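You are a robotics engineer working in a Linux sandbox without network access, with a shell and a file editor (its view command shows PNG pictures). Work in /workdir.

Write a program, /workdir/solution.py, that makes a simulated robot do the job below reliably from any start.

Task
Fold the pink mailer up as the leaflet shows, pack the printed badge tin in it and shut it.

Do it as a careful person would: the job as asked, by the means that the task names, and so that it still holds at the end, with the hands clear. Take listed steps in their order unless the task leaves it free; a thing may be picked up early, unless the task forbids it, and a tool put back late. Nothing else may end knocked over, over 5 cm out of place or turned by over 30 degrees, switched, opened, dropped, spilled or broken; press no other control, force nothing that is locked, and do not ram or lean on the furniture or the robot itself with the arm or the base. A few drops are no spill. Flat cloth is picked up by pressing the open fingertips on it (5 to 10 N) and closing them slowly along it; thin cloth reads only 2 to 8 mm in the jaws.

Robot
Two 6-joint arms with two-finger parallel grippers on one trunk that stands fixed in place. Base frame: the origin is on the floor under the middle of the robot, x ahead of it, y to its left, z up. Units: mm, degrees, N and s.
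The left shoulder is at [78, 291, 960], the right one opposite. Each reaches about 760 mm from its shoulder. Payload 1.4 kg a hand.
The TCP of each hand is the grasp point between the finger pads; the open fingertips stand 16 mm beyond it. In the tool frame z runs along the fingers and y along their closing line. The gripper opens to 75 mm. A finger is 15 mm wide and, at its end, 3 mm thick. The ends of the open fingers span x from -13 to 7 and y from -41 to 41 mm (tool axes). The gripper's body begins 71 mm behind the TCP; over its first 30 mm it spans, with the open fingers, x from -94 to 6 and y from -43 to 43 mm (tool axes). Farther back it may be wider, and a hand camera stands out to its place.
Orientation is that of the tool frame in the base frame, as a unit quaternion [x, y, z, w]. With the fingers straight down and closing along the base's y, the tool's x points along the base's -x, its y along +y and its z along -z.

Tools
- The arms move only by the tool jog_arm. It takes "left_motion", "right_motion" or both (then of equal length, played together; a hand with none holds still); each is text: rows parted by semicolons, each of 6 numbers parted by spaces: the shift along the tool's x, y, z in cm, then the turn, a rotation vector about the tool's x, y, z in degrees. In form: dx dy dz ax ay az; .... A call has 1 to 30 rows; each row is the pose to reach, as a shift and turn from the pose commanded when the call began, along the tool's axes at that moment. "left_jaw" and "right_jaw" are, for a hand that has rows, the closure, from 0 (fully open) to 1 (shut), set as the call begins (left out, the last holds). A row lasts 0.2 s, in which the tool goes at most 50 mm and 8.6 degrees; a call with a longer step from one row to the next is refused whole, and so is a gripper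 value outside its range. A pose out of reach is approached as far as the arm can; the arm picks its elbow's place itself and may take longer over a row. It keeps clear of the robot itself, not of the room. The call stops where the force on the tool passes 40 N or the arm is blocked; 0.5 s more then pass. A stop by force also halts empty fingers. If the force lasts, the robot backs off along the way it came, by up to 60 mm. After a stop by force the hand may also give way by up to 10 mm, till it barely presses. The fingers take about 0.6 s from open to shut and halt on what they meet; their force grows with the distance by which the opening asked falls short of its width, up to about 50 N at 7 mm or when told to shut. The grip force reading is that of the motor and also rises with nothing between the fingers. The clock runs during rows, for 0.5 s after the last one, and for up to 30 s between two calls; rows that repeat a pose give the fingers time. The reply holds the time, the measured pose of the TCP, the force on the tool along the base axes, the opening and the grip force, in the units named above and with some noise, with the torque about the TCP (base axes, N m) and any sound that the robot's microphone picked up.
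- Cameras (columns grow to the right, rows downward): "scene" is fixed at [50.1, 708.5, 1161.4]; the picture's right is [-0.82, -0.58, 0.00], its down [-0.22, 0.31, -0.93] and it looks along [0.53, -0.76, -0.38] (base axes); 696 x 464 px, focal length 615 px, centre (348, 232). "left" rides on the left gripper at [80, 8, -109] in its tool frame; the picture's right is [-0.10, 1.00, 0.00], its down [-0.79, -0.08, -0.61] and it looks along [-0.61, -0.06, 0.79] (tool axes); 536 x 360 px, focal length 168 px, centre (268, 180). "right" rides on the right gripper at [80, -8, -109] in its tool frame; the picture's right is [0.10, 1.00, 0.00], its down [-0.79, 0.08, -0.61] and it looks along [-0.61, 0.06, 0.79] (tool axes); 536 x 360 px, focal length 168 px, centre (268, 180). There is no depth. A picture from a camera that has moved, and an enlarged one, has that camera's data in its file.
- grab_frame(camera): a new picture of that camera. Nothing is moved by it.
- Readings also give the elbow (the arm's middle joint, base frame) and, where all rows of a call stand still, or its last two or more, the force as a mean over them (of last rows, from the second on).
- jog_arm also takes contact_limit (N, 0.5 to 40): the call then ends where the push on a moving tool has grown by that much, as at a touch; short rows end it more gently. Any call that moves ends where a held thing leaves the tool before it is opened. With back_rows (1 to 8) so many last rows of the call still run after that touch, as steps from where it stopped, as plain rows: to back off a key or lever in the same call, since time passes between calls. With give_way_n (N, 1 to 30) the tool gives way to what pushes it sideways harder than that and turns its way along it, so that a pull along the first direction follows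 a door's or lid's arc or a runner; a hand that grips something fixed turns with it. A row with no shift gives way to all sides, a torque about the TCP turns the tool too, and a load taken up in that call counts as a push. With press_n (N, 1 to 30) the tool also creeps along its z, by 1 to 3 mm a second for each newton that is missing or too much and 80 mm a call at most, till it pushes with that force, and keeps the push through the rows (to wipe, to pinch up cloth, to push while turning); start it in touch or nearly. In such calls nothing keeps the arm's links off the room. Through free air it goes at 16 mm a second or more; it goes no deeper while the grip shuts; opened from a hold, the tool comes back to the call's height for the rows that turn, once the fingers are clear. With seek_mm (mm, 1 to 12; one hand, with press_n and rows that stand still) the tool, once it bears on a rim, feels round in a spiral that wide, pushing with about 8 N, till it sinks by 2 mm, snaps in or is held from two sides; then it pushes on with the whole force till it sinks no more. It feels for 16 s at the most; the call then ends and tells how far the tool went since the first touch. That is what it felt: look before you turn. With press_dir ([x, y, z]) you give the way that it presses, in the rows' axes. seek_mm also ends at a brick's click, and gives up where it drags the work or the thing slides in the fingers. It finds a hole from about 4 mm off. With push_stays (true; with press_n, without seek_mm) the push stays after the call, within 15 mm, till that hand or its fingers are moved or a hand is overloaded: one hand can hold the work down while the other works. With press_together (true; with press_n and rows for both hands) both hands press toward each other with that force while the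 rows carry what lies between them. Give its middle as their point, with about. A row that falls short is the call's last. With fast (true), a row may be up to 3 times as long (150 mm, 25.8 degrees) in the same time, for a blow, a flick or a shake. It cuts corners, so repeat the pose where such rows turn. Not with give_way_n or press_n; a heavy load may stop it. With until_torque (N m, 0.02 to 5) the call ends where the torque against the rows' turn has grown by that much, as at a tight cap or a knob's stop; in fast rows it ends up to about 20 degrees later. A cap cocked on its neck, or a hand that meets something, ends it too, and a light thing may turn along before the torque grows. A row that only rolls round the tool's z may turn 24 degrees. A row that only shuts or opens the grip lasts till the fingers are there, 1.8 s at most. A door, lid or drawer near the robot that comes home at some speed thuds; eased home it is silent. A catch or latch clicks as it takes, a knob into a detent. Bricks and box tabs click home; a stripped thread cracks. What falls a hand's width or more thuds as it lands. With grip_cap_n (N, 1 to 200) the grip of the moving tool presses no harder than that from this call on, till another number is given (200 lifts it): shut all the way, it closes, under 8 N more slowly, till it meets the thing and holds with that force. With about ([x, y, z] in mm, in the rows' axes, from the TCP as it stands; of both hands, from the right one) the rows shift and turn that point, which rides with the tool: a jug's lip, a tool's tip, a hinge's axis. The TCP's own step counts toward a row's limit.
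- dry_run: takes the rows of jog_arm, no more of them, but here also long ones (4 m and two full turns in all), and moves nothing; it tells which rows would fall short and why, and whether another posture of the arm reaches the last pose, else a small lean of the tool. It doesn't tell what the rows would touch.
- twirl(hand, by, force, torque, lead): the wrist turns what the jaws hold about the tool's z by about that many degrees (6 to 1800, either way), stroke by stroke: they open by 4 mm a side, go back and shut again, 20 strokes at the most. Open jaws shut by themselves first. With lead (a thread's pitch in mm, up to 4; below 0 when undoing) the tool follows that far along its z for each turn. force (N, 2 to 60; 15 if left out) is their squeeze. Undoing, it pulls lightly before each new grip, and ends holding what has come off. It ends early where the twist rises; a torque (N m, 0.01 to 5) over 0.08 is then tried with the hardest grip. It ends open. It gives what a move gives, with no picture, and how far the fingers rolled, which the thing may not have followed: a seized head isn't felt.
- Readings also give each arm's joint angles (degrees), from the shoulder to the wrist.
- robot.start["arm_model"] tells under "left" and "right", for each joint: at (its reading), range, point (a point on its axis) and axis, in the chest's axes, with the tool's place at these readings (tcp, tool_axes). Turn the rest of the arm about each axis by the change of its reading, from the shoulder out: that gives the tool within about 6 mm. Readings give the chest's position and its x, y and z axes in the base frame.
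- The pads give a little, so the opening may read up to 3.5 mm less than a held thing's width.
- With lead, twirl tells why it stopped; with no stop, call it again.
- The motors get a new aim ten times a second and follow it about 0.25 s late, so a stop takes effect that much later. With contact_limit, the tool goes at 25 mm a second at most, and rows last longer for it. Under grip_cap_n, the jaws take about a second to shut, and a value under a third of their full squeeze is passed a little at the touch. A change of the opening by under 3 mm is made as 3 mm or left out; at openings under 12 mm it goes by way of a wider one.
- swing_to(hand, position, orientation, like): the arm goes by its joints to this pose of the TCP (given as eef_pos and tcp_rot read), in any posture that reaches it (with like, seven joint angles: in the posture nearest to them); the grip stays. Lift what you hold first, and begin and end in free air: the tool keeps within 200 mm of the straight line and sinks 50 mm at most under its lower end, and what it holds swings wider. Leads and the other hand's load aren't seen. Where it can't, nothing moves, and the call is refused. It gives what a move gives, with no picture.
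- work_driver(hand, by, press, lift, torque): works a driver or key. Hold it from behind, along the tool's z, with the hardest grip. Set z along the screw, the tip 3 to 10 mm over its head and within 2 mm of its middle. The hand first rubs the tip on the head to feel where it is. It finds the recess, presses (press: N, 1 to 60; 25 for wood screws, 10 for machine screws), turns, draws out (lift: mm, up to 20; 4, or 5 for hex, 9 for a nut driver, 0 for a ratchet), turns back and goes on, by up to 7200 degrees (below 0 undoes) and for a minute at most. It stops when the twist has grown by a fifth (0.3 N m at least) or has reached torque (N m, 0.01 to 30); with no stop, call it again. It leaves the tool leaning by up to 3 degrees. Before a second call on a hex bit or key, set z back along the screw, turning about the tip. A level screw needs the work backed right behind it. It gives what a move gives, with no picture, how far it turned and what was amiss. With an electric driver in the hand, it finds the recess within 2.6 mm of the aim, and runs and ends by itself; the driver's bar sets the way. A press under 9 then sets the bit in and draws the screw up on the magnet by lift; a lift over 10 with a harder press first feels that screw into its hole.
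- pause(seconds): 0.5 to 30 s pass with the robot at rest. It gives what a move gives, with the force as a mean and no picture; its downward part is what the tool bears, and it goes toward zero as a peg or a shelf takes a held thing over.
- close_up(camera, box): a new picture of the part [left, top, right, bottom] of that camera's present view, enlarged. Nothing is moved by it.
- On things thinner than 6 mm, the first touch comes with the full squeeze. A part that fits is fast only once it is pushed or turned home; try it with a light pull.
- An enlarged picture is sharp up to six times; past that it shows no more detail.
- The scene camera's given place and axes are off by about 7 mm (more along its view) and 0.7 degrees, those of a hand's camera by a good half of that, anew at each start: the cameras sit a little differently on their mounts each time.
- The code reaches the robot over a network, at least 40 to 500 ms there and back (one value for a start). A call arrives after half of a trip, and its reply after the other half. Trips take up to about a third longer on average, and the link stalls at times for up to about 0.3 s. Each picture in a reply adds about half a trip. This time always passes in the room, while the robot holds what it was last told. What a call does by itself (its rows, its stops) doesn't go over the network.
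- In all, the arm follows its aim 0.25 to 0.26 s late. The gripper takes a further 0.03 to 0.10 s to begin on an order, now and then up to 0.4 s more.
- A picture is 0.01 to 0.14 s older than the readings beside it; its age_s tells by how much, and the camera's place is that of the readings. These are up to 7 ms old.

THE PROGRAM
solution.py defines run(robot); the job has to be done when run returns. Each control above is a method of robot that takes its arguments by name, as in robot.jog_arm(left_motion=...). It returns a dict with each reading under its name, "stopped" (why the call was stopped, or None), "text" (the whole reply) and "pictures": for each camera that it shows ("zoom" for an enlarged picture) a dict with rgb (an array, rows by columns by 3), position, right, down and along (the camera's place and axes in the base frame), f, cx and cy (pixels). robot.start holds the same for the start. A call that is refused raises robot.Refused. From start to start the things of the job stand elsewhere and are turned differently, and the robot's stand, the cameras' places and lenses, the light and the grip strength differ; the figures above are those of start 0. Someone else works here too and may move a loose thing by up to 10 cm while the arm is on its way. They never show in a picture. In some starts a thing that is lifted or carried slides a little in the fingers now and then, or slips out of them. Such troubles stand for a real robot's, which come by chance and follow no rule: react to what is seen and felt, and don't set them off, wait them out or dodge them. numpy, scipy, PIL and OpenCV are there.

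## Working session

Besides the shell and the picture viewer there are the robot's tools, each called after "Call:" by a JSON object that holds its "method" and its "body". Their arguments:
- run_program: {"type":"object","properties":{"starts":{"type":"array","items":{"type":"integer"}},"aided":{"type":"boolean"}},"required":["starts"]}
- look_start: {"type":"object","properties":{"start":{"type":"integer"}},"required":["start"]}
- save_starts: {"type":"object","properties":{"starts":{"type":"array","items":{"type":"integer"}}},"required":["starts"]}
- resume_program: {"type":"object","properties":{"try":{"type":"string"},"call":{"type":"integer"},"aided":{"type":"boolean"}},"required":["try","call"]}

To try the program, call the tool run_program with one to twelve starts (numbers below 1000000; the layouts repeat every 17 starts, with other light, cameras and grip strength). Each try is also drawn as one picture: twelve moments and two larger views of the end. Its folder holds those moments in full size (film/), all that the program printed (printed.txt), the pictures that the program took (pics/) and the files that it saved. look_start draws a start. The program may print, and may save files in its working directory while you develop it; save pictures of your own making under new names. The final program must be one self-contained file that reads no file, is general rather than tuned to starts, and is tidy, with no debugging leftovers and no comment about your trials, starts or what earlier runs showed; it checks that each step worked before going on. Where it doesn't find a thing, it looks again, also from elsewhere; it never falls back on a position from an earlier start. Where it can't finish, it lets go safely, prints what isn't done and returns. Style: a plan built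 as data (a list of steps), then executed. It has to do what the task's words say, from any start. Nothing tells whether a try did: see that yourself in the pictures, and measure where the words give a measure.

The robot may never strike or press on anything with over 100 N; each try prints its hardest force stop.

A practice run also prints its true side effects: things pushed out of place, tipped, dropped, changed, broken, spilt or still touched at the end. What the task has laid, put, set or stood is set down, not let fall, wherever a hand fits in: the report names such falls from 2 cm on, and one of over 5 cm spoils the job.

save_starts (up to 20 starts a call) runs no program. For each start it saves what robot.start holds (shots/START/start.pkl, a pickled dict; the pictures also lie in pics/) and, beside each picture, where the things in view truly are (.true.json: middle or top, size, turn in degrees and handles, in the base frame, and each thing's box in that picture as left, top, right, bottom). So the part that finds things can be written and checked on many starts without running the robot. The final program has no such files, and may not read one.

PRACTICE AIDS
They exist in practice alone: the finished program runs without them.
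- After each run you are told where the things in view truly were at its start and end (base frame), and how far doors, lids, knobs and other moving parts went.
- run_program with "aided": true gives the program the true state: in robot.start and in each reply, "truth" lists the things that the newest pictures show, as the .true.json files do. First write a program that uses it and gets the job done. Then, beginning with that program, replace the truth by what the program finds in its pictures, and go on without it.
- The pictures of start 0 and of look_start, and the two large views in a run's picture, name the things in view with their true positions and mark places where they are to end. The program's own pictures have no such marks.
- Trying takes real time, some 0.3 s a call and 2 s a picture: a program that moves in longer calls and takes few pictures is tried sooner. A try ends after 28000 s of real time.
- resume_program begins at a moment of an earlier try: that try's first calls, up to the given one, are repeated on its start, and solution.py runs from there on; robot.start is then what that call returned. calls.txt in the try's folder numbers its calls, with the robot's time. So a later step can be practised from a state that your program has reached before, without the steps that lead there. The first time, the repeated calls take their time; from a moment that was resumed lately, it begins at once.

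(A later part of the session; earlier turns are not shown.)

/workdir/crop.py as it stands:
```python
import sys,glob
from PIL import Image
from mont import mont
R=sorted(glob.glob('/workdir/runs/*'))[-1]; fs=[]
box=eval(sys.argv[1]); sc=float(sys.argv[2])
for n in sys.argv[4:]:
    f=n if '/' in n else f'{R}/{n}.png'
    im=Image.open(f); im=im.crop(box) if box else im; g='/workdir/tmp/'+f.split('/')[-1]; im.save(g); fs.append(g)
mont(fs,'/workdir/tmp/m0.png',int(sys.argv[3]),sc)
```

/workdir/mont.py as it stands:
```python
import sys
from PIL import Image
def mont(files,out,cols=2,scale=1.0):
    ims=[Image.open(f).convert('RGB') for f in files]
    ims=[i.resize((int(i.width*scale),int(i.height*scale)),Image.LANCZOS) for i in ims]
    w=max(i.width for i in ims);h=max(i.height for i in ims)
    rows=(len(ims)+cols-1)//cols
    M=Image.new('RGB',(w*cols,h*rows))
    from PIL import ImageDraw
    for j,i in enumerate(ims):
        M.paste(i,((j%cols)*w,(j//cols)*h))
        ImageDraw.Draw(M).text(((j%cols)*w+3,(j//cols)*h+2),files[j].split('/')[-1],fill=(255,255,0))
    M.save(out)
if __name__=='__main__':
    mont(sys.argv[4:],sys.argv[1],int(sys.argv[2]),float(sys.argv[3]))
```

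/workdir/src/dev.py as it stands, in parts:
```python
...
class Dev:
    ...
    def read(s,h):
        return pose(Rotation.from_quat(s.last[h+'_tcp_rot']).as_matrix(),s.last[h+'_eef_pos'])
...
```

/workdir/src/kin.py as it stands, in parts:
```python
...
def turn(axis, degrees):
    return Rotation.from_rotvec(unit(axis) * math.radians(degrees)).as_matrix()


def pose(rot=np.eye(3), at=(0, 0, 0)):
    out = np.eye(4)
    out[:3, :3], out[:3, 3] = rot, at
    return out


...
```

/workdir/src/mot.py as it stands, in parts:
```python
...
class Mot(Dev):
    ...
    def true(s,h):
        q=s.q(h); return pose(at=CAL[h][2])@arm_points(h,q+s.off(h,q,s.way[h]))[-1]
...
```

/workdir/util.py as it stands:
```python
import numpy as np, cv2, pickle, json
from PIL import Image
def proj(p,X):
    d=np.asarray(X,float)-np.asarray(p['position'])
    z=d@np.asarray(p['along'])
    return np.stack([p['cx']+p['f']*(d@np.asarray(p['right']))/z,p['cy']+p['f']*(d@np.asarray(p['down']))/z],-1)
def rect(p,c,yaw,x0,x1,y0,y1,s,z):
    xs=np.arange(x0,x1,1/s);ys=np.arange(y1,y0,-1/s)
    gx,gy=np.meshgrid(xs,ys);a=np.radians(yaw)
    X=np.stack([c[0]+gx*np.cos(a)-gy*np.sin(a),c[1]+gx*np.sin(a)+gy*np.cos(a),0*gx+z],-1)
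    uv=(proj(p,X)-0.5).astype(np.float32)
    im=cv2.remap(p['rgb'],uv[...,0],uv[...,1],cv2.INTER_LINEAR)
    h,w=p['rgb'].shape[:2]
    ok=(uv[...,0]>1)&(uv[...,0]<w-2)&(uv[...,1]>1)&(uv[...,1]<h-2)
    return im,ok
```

View /workdir/tmp/all_scene.png

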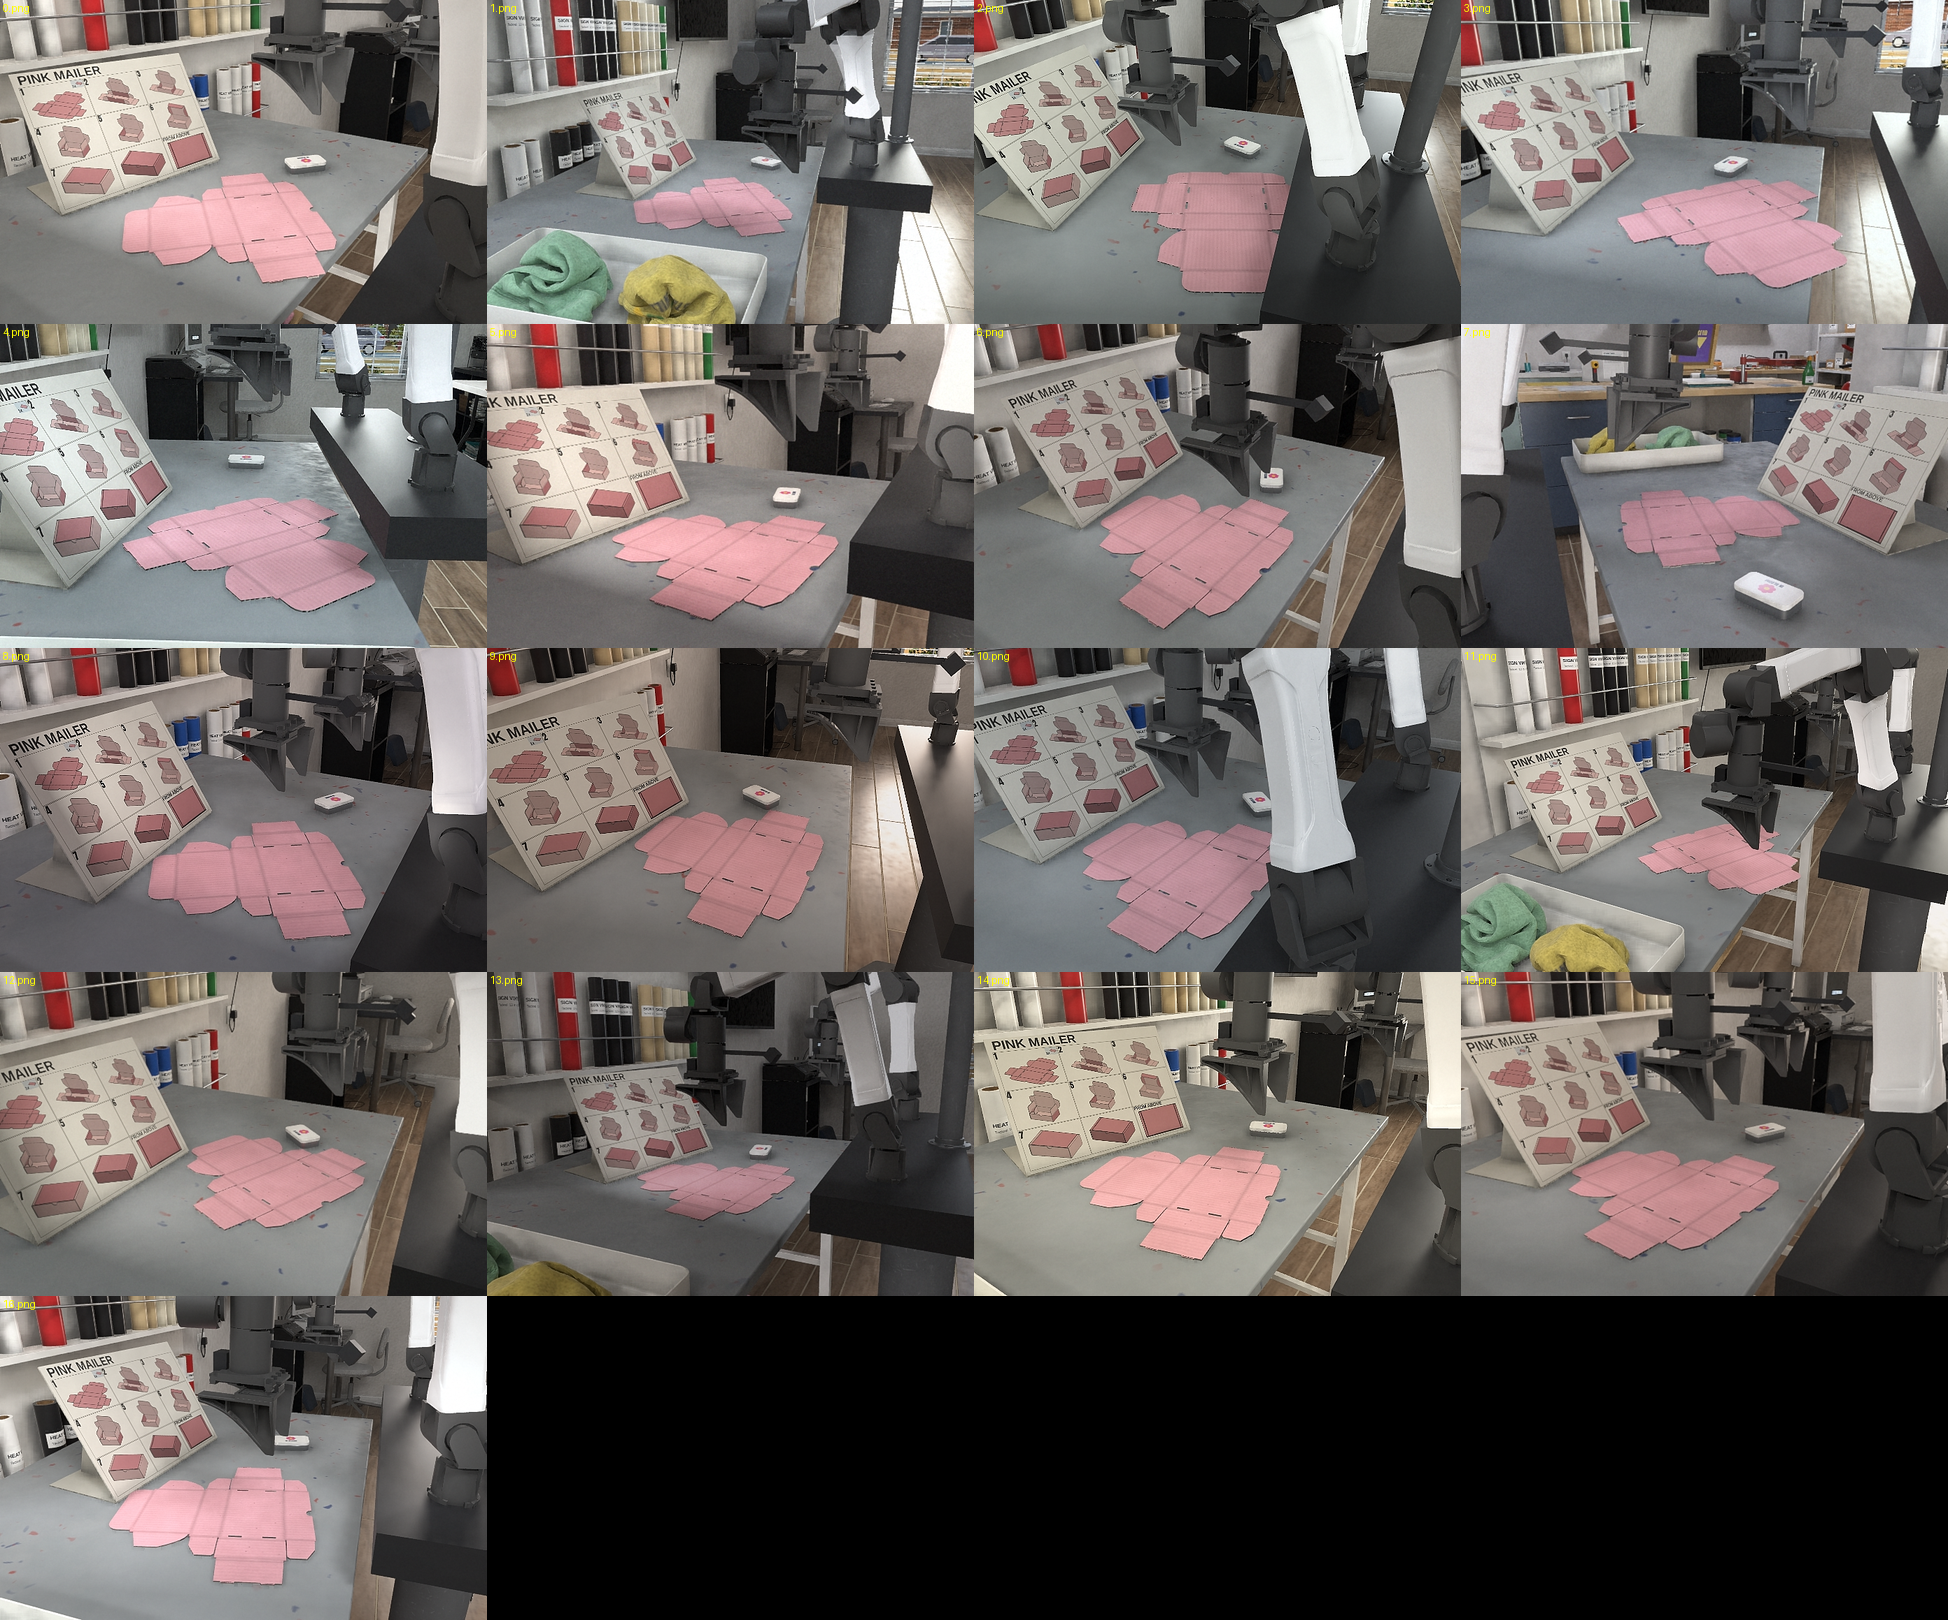

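View /workdir/tmp/all_left.png

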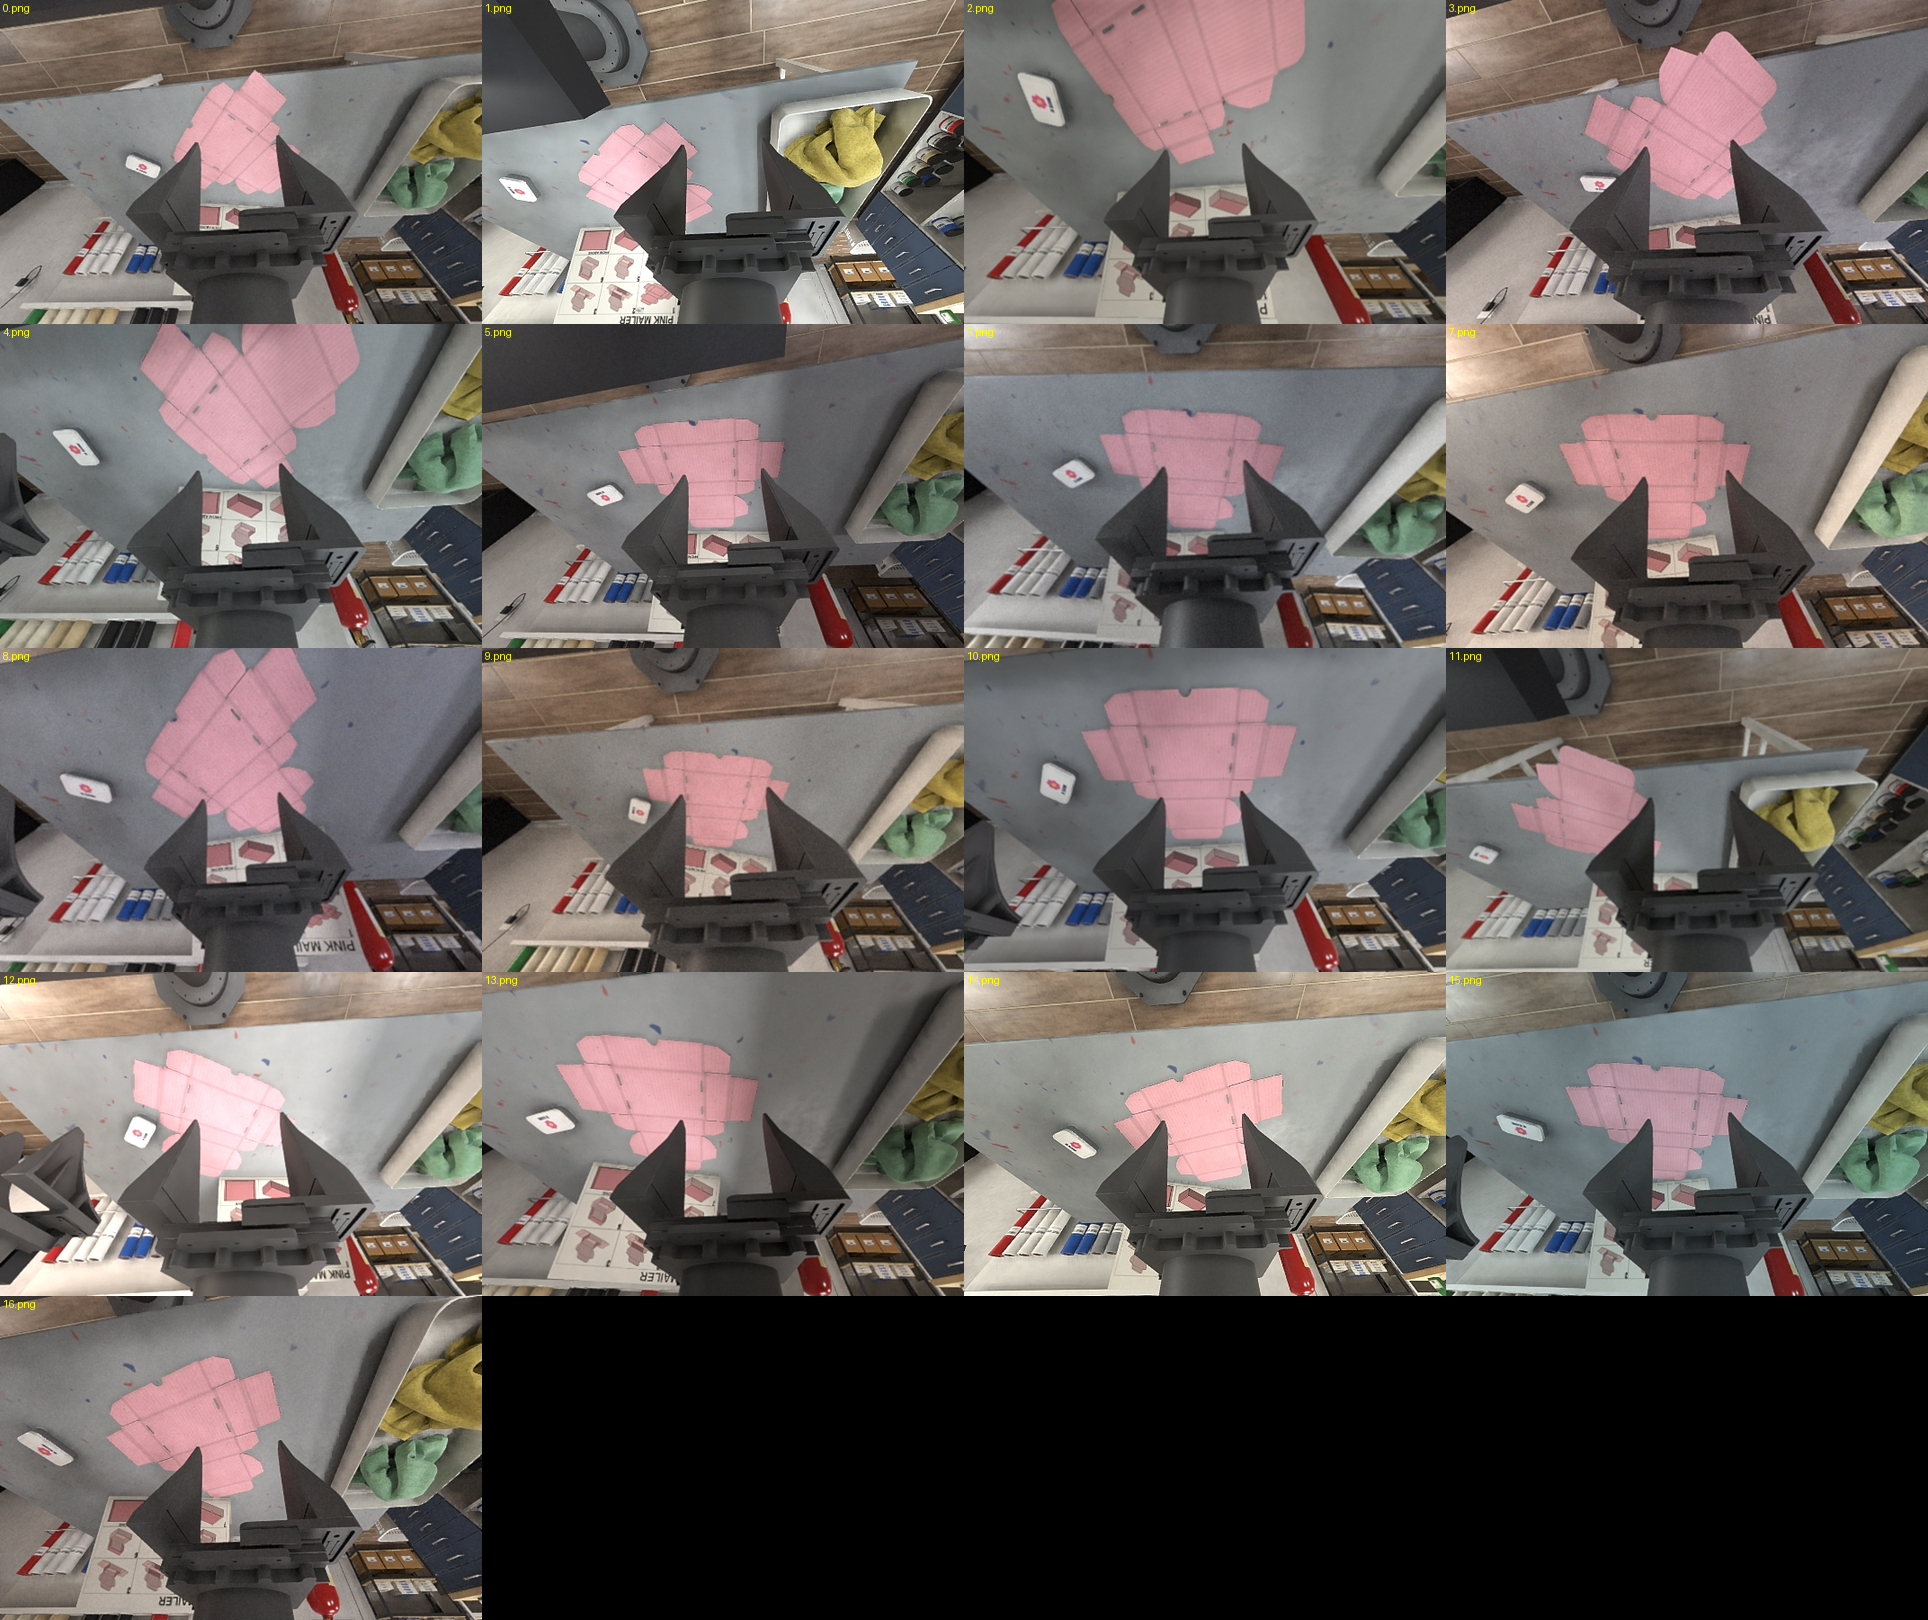

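```bash
cd /workdir; for r in 030 033 035 036 037 038 041 043 047; do echo $r $(stat -c %y runs/${r}_start10/log.txt | cut -c12-19) $(ls runs/${r}_start10/*.pkl | xargs -n1 basename | sed 's/.pkl//' | tr '\n' ' '); done; ls runs/047_start10; python3 mont.py tmp/m0.png 3 1.2 runs/030_start10/brest_l.png runs/030_start10/brest_r.png runs/035_start10/frest_l.png runs/035_start10/frest_r.png runs/037_start10/squared_l.png runs/037_start10/squared_r.png runs/041_start10/packed_l.png runs/041_start10/packed_r.png runs/043_start10/t2_r.png
```

```text
030 06:58:45 a100_z a60_z arest_l arest_r b100_z b120_z b140_z b166_z b80_z backtop_l brest_l brest_r peeled_l peeled_r rec start_l start_r states
033 07:12:21 f120_l f156_l f45_l f90_l frest_l frest_r fronttop_l peeled_l peeled_r rec slid_l slid_r states
035 07:27:16 f156_l f92_l flat_l flatrest_l flatrest_r frest_l frest_r rec states
036 07:42:41 ears_l ears_r ears_z lbackrest_l lbacktop_l lfrontrest_l lfronttop_l rbackrest_r rbacktop_r rec rfrontrest_r rfronttop_r states
037 07:49:08 peeled_l peeled_r rec squared_l squared_r states
038 08:01:55 g14_l g14_r g30_l g30_r g4_l g4_r held_l held_r rec rock_l rock_r rock_z rocked_l rocked_r s135_l s135_r s180_l s180_r s215_l s215_r s245_l s245_r s90_l s90_r side_l side_r states
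041 08:25:45 clamped_l clamped_r held_l held_r over_l over_r packed_l packed_r rec side_l side_r states t1_l t1_r t1_z t1top_r t1top_z t2_100_r t2_100_z t2_145_r t2_145_z t2_60_r t2_60_z t2_l t2_r t2_z
043 08:56:20 carried_l carried_r free_l free_r rec states t1_l t1_r t1_z t1top_l t1top_z t2_100_l t2_100_z t2_145_l t2_145_z t2_60_l t2_60_z t2_l t2_r t2_z wl105_l wl105_z wl146_l wl146_z wl2_l wl2_r wl_l wl_r wlcrush_l wlcrush_z wltop_l wr105_r wr105_z wr146_r wr146_z wr2_l wr2_r wr_l wr_r wrcrush_r wrcrush_z wrtop_r
047 09:48:57 both_l both_r c58_l c58_r c73_l c73_r c90_l c90_r end_l end_r end_z f10_l f10_r f20_l f20_r in_l in_r in_z off_l off_r rec states tucked_l tucked_r
both_l.pkl
both_l.png
both_r.pkl
both_r.png
c58_l.pkl
c58_l.png
c58_r.pkl
c58_r.png
c73_l.pkl
c73_l.png
c73_r.pkl
c73_r.png
c90_l.pkl
c90_l.png
c90_r.pkl
c90_r.png
calls.txt
end_l.pkl
end_l.png
end_r.pkl
end_r.png
end_z.pkl
end_z.png
f10_l.pkl
f10_l.png
f10_r.pkl
f10_r.png
f20_l.pkl
f20_l.png
f20_r.pkl
f20_r.png
film
film.png
in_l.pkl
in_l.png
in_r.pkl
in_r.png
in_z.pkl
in_z.png
log.txt
off_l.pkl
off_l.png
off_r.pkl
off_r.png
pics
printed.txt
rec.pkl
solution.py
states.pkl
tucked_l.pkl
tucked_l.png
tucked_r.pkl
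tucked_r.png
```

View /workdir/tmp/m0.png

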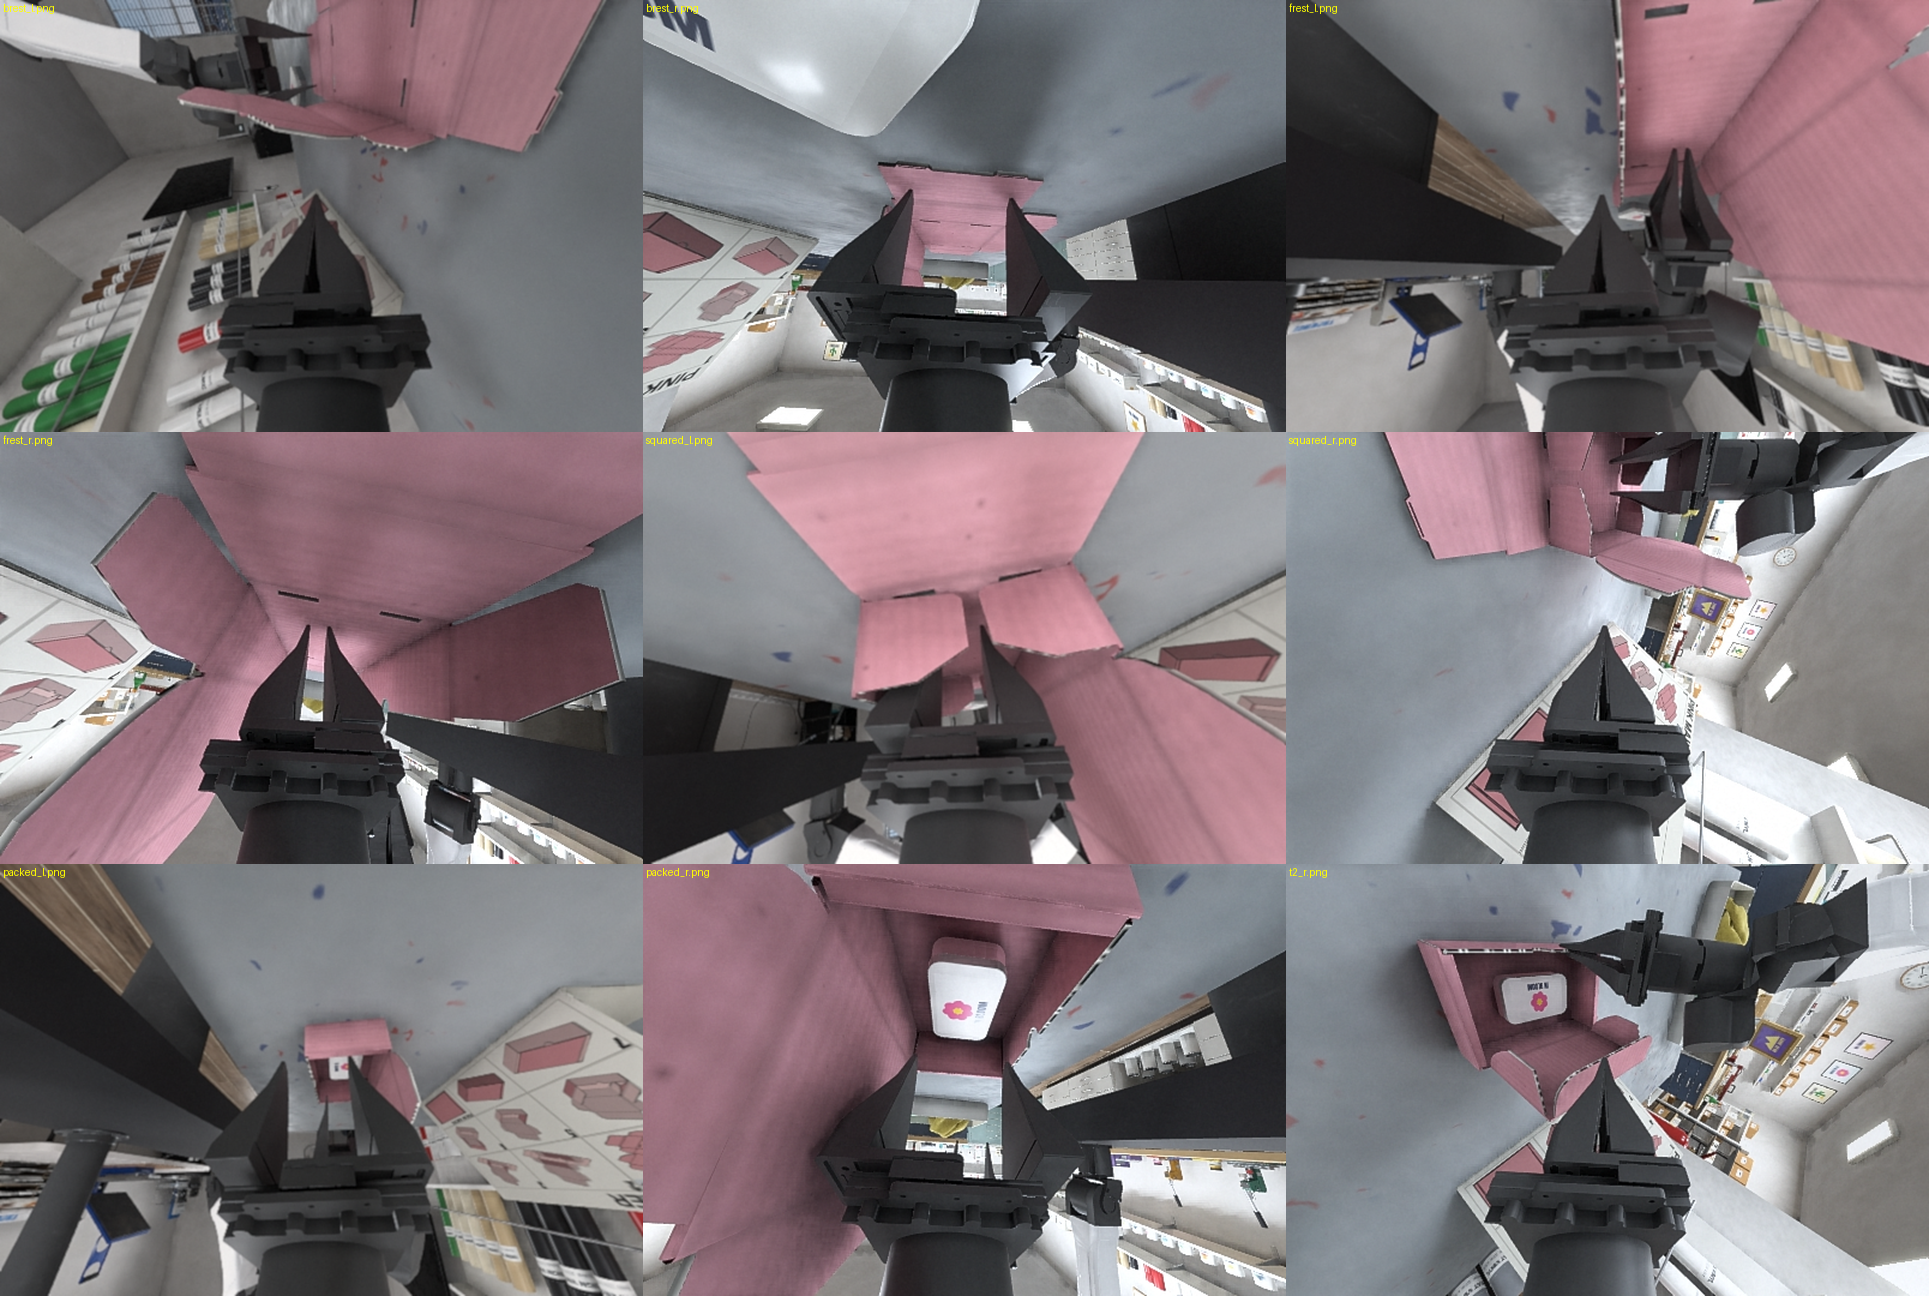

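```bash
cd /workdir; cat > tmp/col.py <<'E'
exec(open('src/kin.py').read()+open('src/box.py').read())
import pickle,json
from util import proj
np.set_printoptions(precision=2,suppress=True,linewidth=200)
for i in range(17):
    s=pickle.load(open(f'shots/{i}/start.pkl','rb')); t=json.load(open(f'shots/{i}/pics/000_scene.true.json'))['things'][0]
    B=pose(turn(Z,t['yaw']),[*t['centre'][:2],740]); out=[]
    for cam in ('left','right'):
        p=s['pictures'][cam]; im=p['rgb'].astype(np.float32)
        c=(im[...,0]-im[...,1])/(im[...,0]+20)
        m=(cv2.GaussianBlur((im[...,0]+im[...,2])/2-im[...,1],(0,0),1)>14).astype(np.uint8)
        n,l,st,_=cv2.connectedComponentsWithStats(m); k=1+st[1:,4].argmax(); m=(l==k).astype(np.uint8)
        a=cv2.erode(m,np.ones((7,7)))>0; b=(cv2.dilate(m,np.ones((25,25)))>0)&~(cv2.dilate(m,np.ones((9,9)))>0)
        nz=(c-cv2.GaussianBlur(c,(0,0),2))[b]
        out.append(f'{np.median(im[a],0)} c{np.percentile(c[a],(3,50))} tab{np.median(im[b],0)} c{np.median(c[b]):.2f} n{1.5*np.median(abs(nz)):.3f}')
    print(i,*out)
print(s['pictures']['left'].keys(), s.keys())
E
python3 -c "exec(open('tmp/col.py').read())"; python3 calib2.py | grep -v '^\[' ; python3 crop.py "(90,50,290,200)" 4 2 runs/043_start10/t2_r.png runs/036_start10/ears_l.png
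```

```text
0 [235. 177. 184.] c[0.2  0.23] tab[146. 147. 147.] c-0.01 n0.010 [245. 184. 193.] c[0.2  0.23] tab[163. 163. 164.] c0.00 n0.004
1 [252. 200. 209.] c[0.14 0.19] tab[158. 165. 167.] c-0.03 n0.004 [241. 183. 190.] c[0.17 0.22] tab[172. 174. 174.] c-0.01 n0.008
2 [196. 144. 147.] c[0.23 0.24] tab[130. 131. 128.] c-0.01 n0.005 [206. 148. 147.] c[0.24 0.26] tab[135. 134. 128.] c0.01 n0.005
3 [218. 156. 168.] c[0.24 0.26] tab[128. 127. 131.] c0.03 n0.012 [229. 165. 174.] c[0.24 0.26] tab[146. 143. 144.] c0.02 n0.008
4 [203. 155. 165.] c[0.2  0.21] tab[137. 145. 148.] c-0.05 n0.007 [195. 149. 159.] c[0.2  0.21] tab[106. 113. 115.] c-0.05 n0.006
5 [213. 156. 164.] c[0.22 0.24] tab[132. 133. 134.] c0.00 n0.008 [224. 168. 179.] c[0.21 0.23] tab[143. 146. 148.] c-0.02 n0.007
6 [189. 142. 154.] c[0.21 0.22] tab[119. 125. 130.] c-0.03 n0.012 [227. 164. 171.] c[0.24 0.26] tab[154. 153. 153.] c0.01 n0.004
7 [210. 147. 149.] c[0.25 0.27] tab[131. 126. 122.] c0.03 n0.010 [196. 144. 152.] c[0.23 0.24] tab[122. 124. 125.] c-0.01 n0.005
8 [202. 149. 163.] c[0.22 0.24] tab[121. 123. 130.] c-0.01 n0.011 [216. 162. 178.] c[0.21 0.23] tab[128. 132. 140.] c-0.03 n0.007
9 [215. 153. 155.] c[0.25 0.26] tab[139. 135. 131.] c0.03 n0.012 [218. 156. 158.] c[0.25 0.26] tab[146. 142. 138.] c0.02 n0.005
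10 [191. 142. 152.] c[0.22 0.23] tab[115. 119. 122.] c-0.03 n0.006 [202. 156. 171.] c[0.19 0.21] tab[128. 138. 146.] c-0.06 n0.006
11 [189. 143. 151.] c[0.2  0.22] tab[110. 112. 112.] c-0.02 n0.010 [228. 168. 173.] c[0.23 0.24] tab[153. 156. 154.] c-0.01 n0.003
12 [255. 218. 225.] c[0.09 0.13] tab[189. 186. 183.] c0.01 n0.004 [202. 144. 148.] c[0.24 0.26] tab[122. 120. 118.] c0.01 n0.007
13 [230. 169. 174.] c[0.22 0.24] tab[144. 143. 140.] c0.01 n0.006 [255. 205. 214.] c[0.1  0.18] tab[177. 182. 181.] c-0.02 n0.005
14 [253. 190. 190.] c[0.19 0.23] tab[169. 171. 165.] c-0.01 n0.006 [207. 151. 156.] c[0.23 0.25] tab[143.  142.  140.5] c0.01 n0.006
15 [186. 151. 163.] c[0.16 0.17] tab[115. 130. 133.] c-0.11 n0.008 [179. 136. 140.] c[0.21 0.22] tab[111. 117. 115.] c-0.05 n0.006
16 [220. 159. 164.] c[0.24 0.25] tab[145. 143. 142.] c0.01 n0.009 [200. 156. 171.] c[0.18 0.2 ] tab[135. 144. 151.] c-0.06 n0.005
dict_keys(['position', 'right', 'down', 'along', 'f', 'cx', 'cy', 'age_s', 'rgb']) dict_keys(['stopped', 'text', 't', 'left_eef_pos', 'left_tcp_rot', 'left_wrist_force', 'left_wrist_torque', 'left_finger_gap', 'left_finger_force', 'left_joint angles', 'left_elbow', 'right_eef_pos', 'right_tcp_rot', 'right_wrist_force', 'right_wrist_torque', 'right_finger_gap', 'right_finger_force', 'right_joint angles', 'right_elbow', 'chest position', 'chest axes', 'pictures', 'arm_model'])
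start10 left  off [ 0.22 -0.82 -0.1  -1.16  0.45  1.28] back [0.16 0.   0.   0.02 0.05 0.04] [0.08 0.01 0.01] flex [-0.    0.16  0.12  0.21  0.41 -0.01] 
   cam [-2.98  0.44  2.09 -0.33 -0.19  0.13] base [-2.    1.62 -1.2 ] rms [0.38 0.56 0.29 0.52 0.34 0.28]
start10 right  off [ 0.16 -0.41  0.12  2.15  0.27  1.33] back [ 0.19  0.   -0.   -0.03  0.05  0.04] [ 0.14  0.11 -0.08] flex [ 0.    0.05  0.11  0.46  0.15 -0.02] 
   cam [-3.02  0.7   4.46 -0.06  0.19  0.43] base [12.76 -2.16 -0.43] rms [0.38 0.26 0.35 0.45 0.19 0.22]
start27 left  off [ 0.24 -0.71 -0.08 -1.18  0.46  1.18] back [ 0.16 -0.   -0.    0.02  0.06  0.04] [ 0.09  0.03 -0.02] flex [ 0.    0.14  0.11  0.21  0.3  -0.01] 
   cam [ 0.81  1.89  3.36 -0.04  0.17  0.18] base [-3.85  0.58 -0.94] rms [0.25 0.49 0.36 0.45 0.26 0.25]
start27 right  off [ 0.1  -0.65  0.27  2.22  0.24  0.36] back [ 0.17 -0.    0.   -0.02  0.04  0.04] [ 0.13  0.14 -0.12] flex [ 0.    0.08  0.07  0.45  0.31 -0.05] 
   cam [-3.87  1.51 -0.75 -0.32  0.38 -0.21] base [ 9.95 -1.99 -1.19] rms [0.58 0.32 0.46 0.46 0.23 0.23]
```

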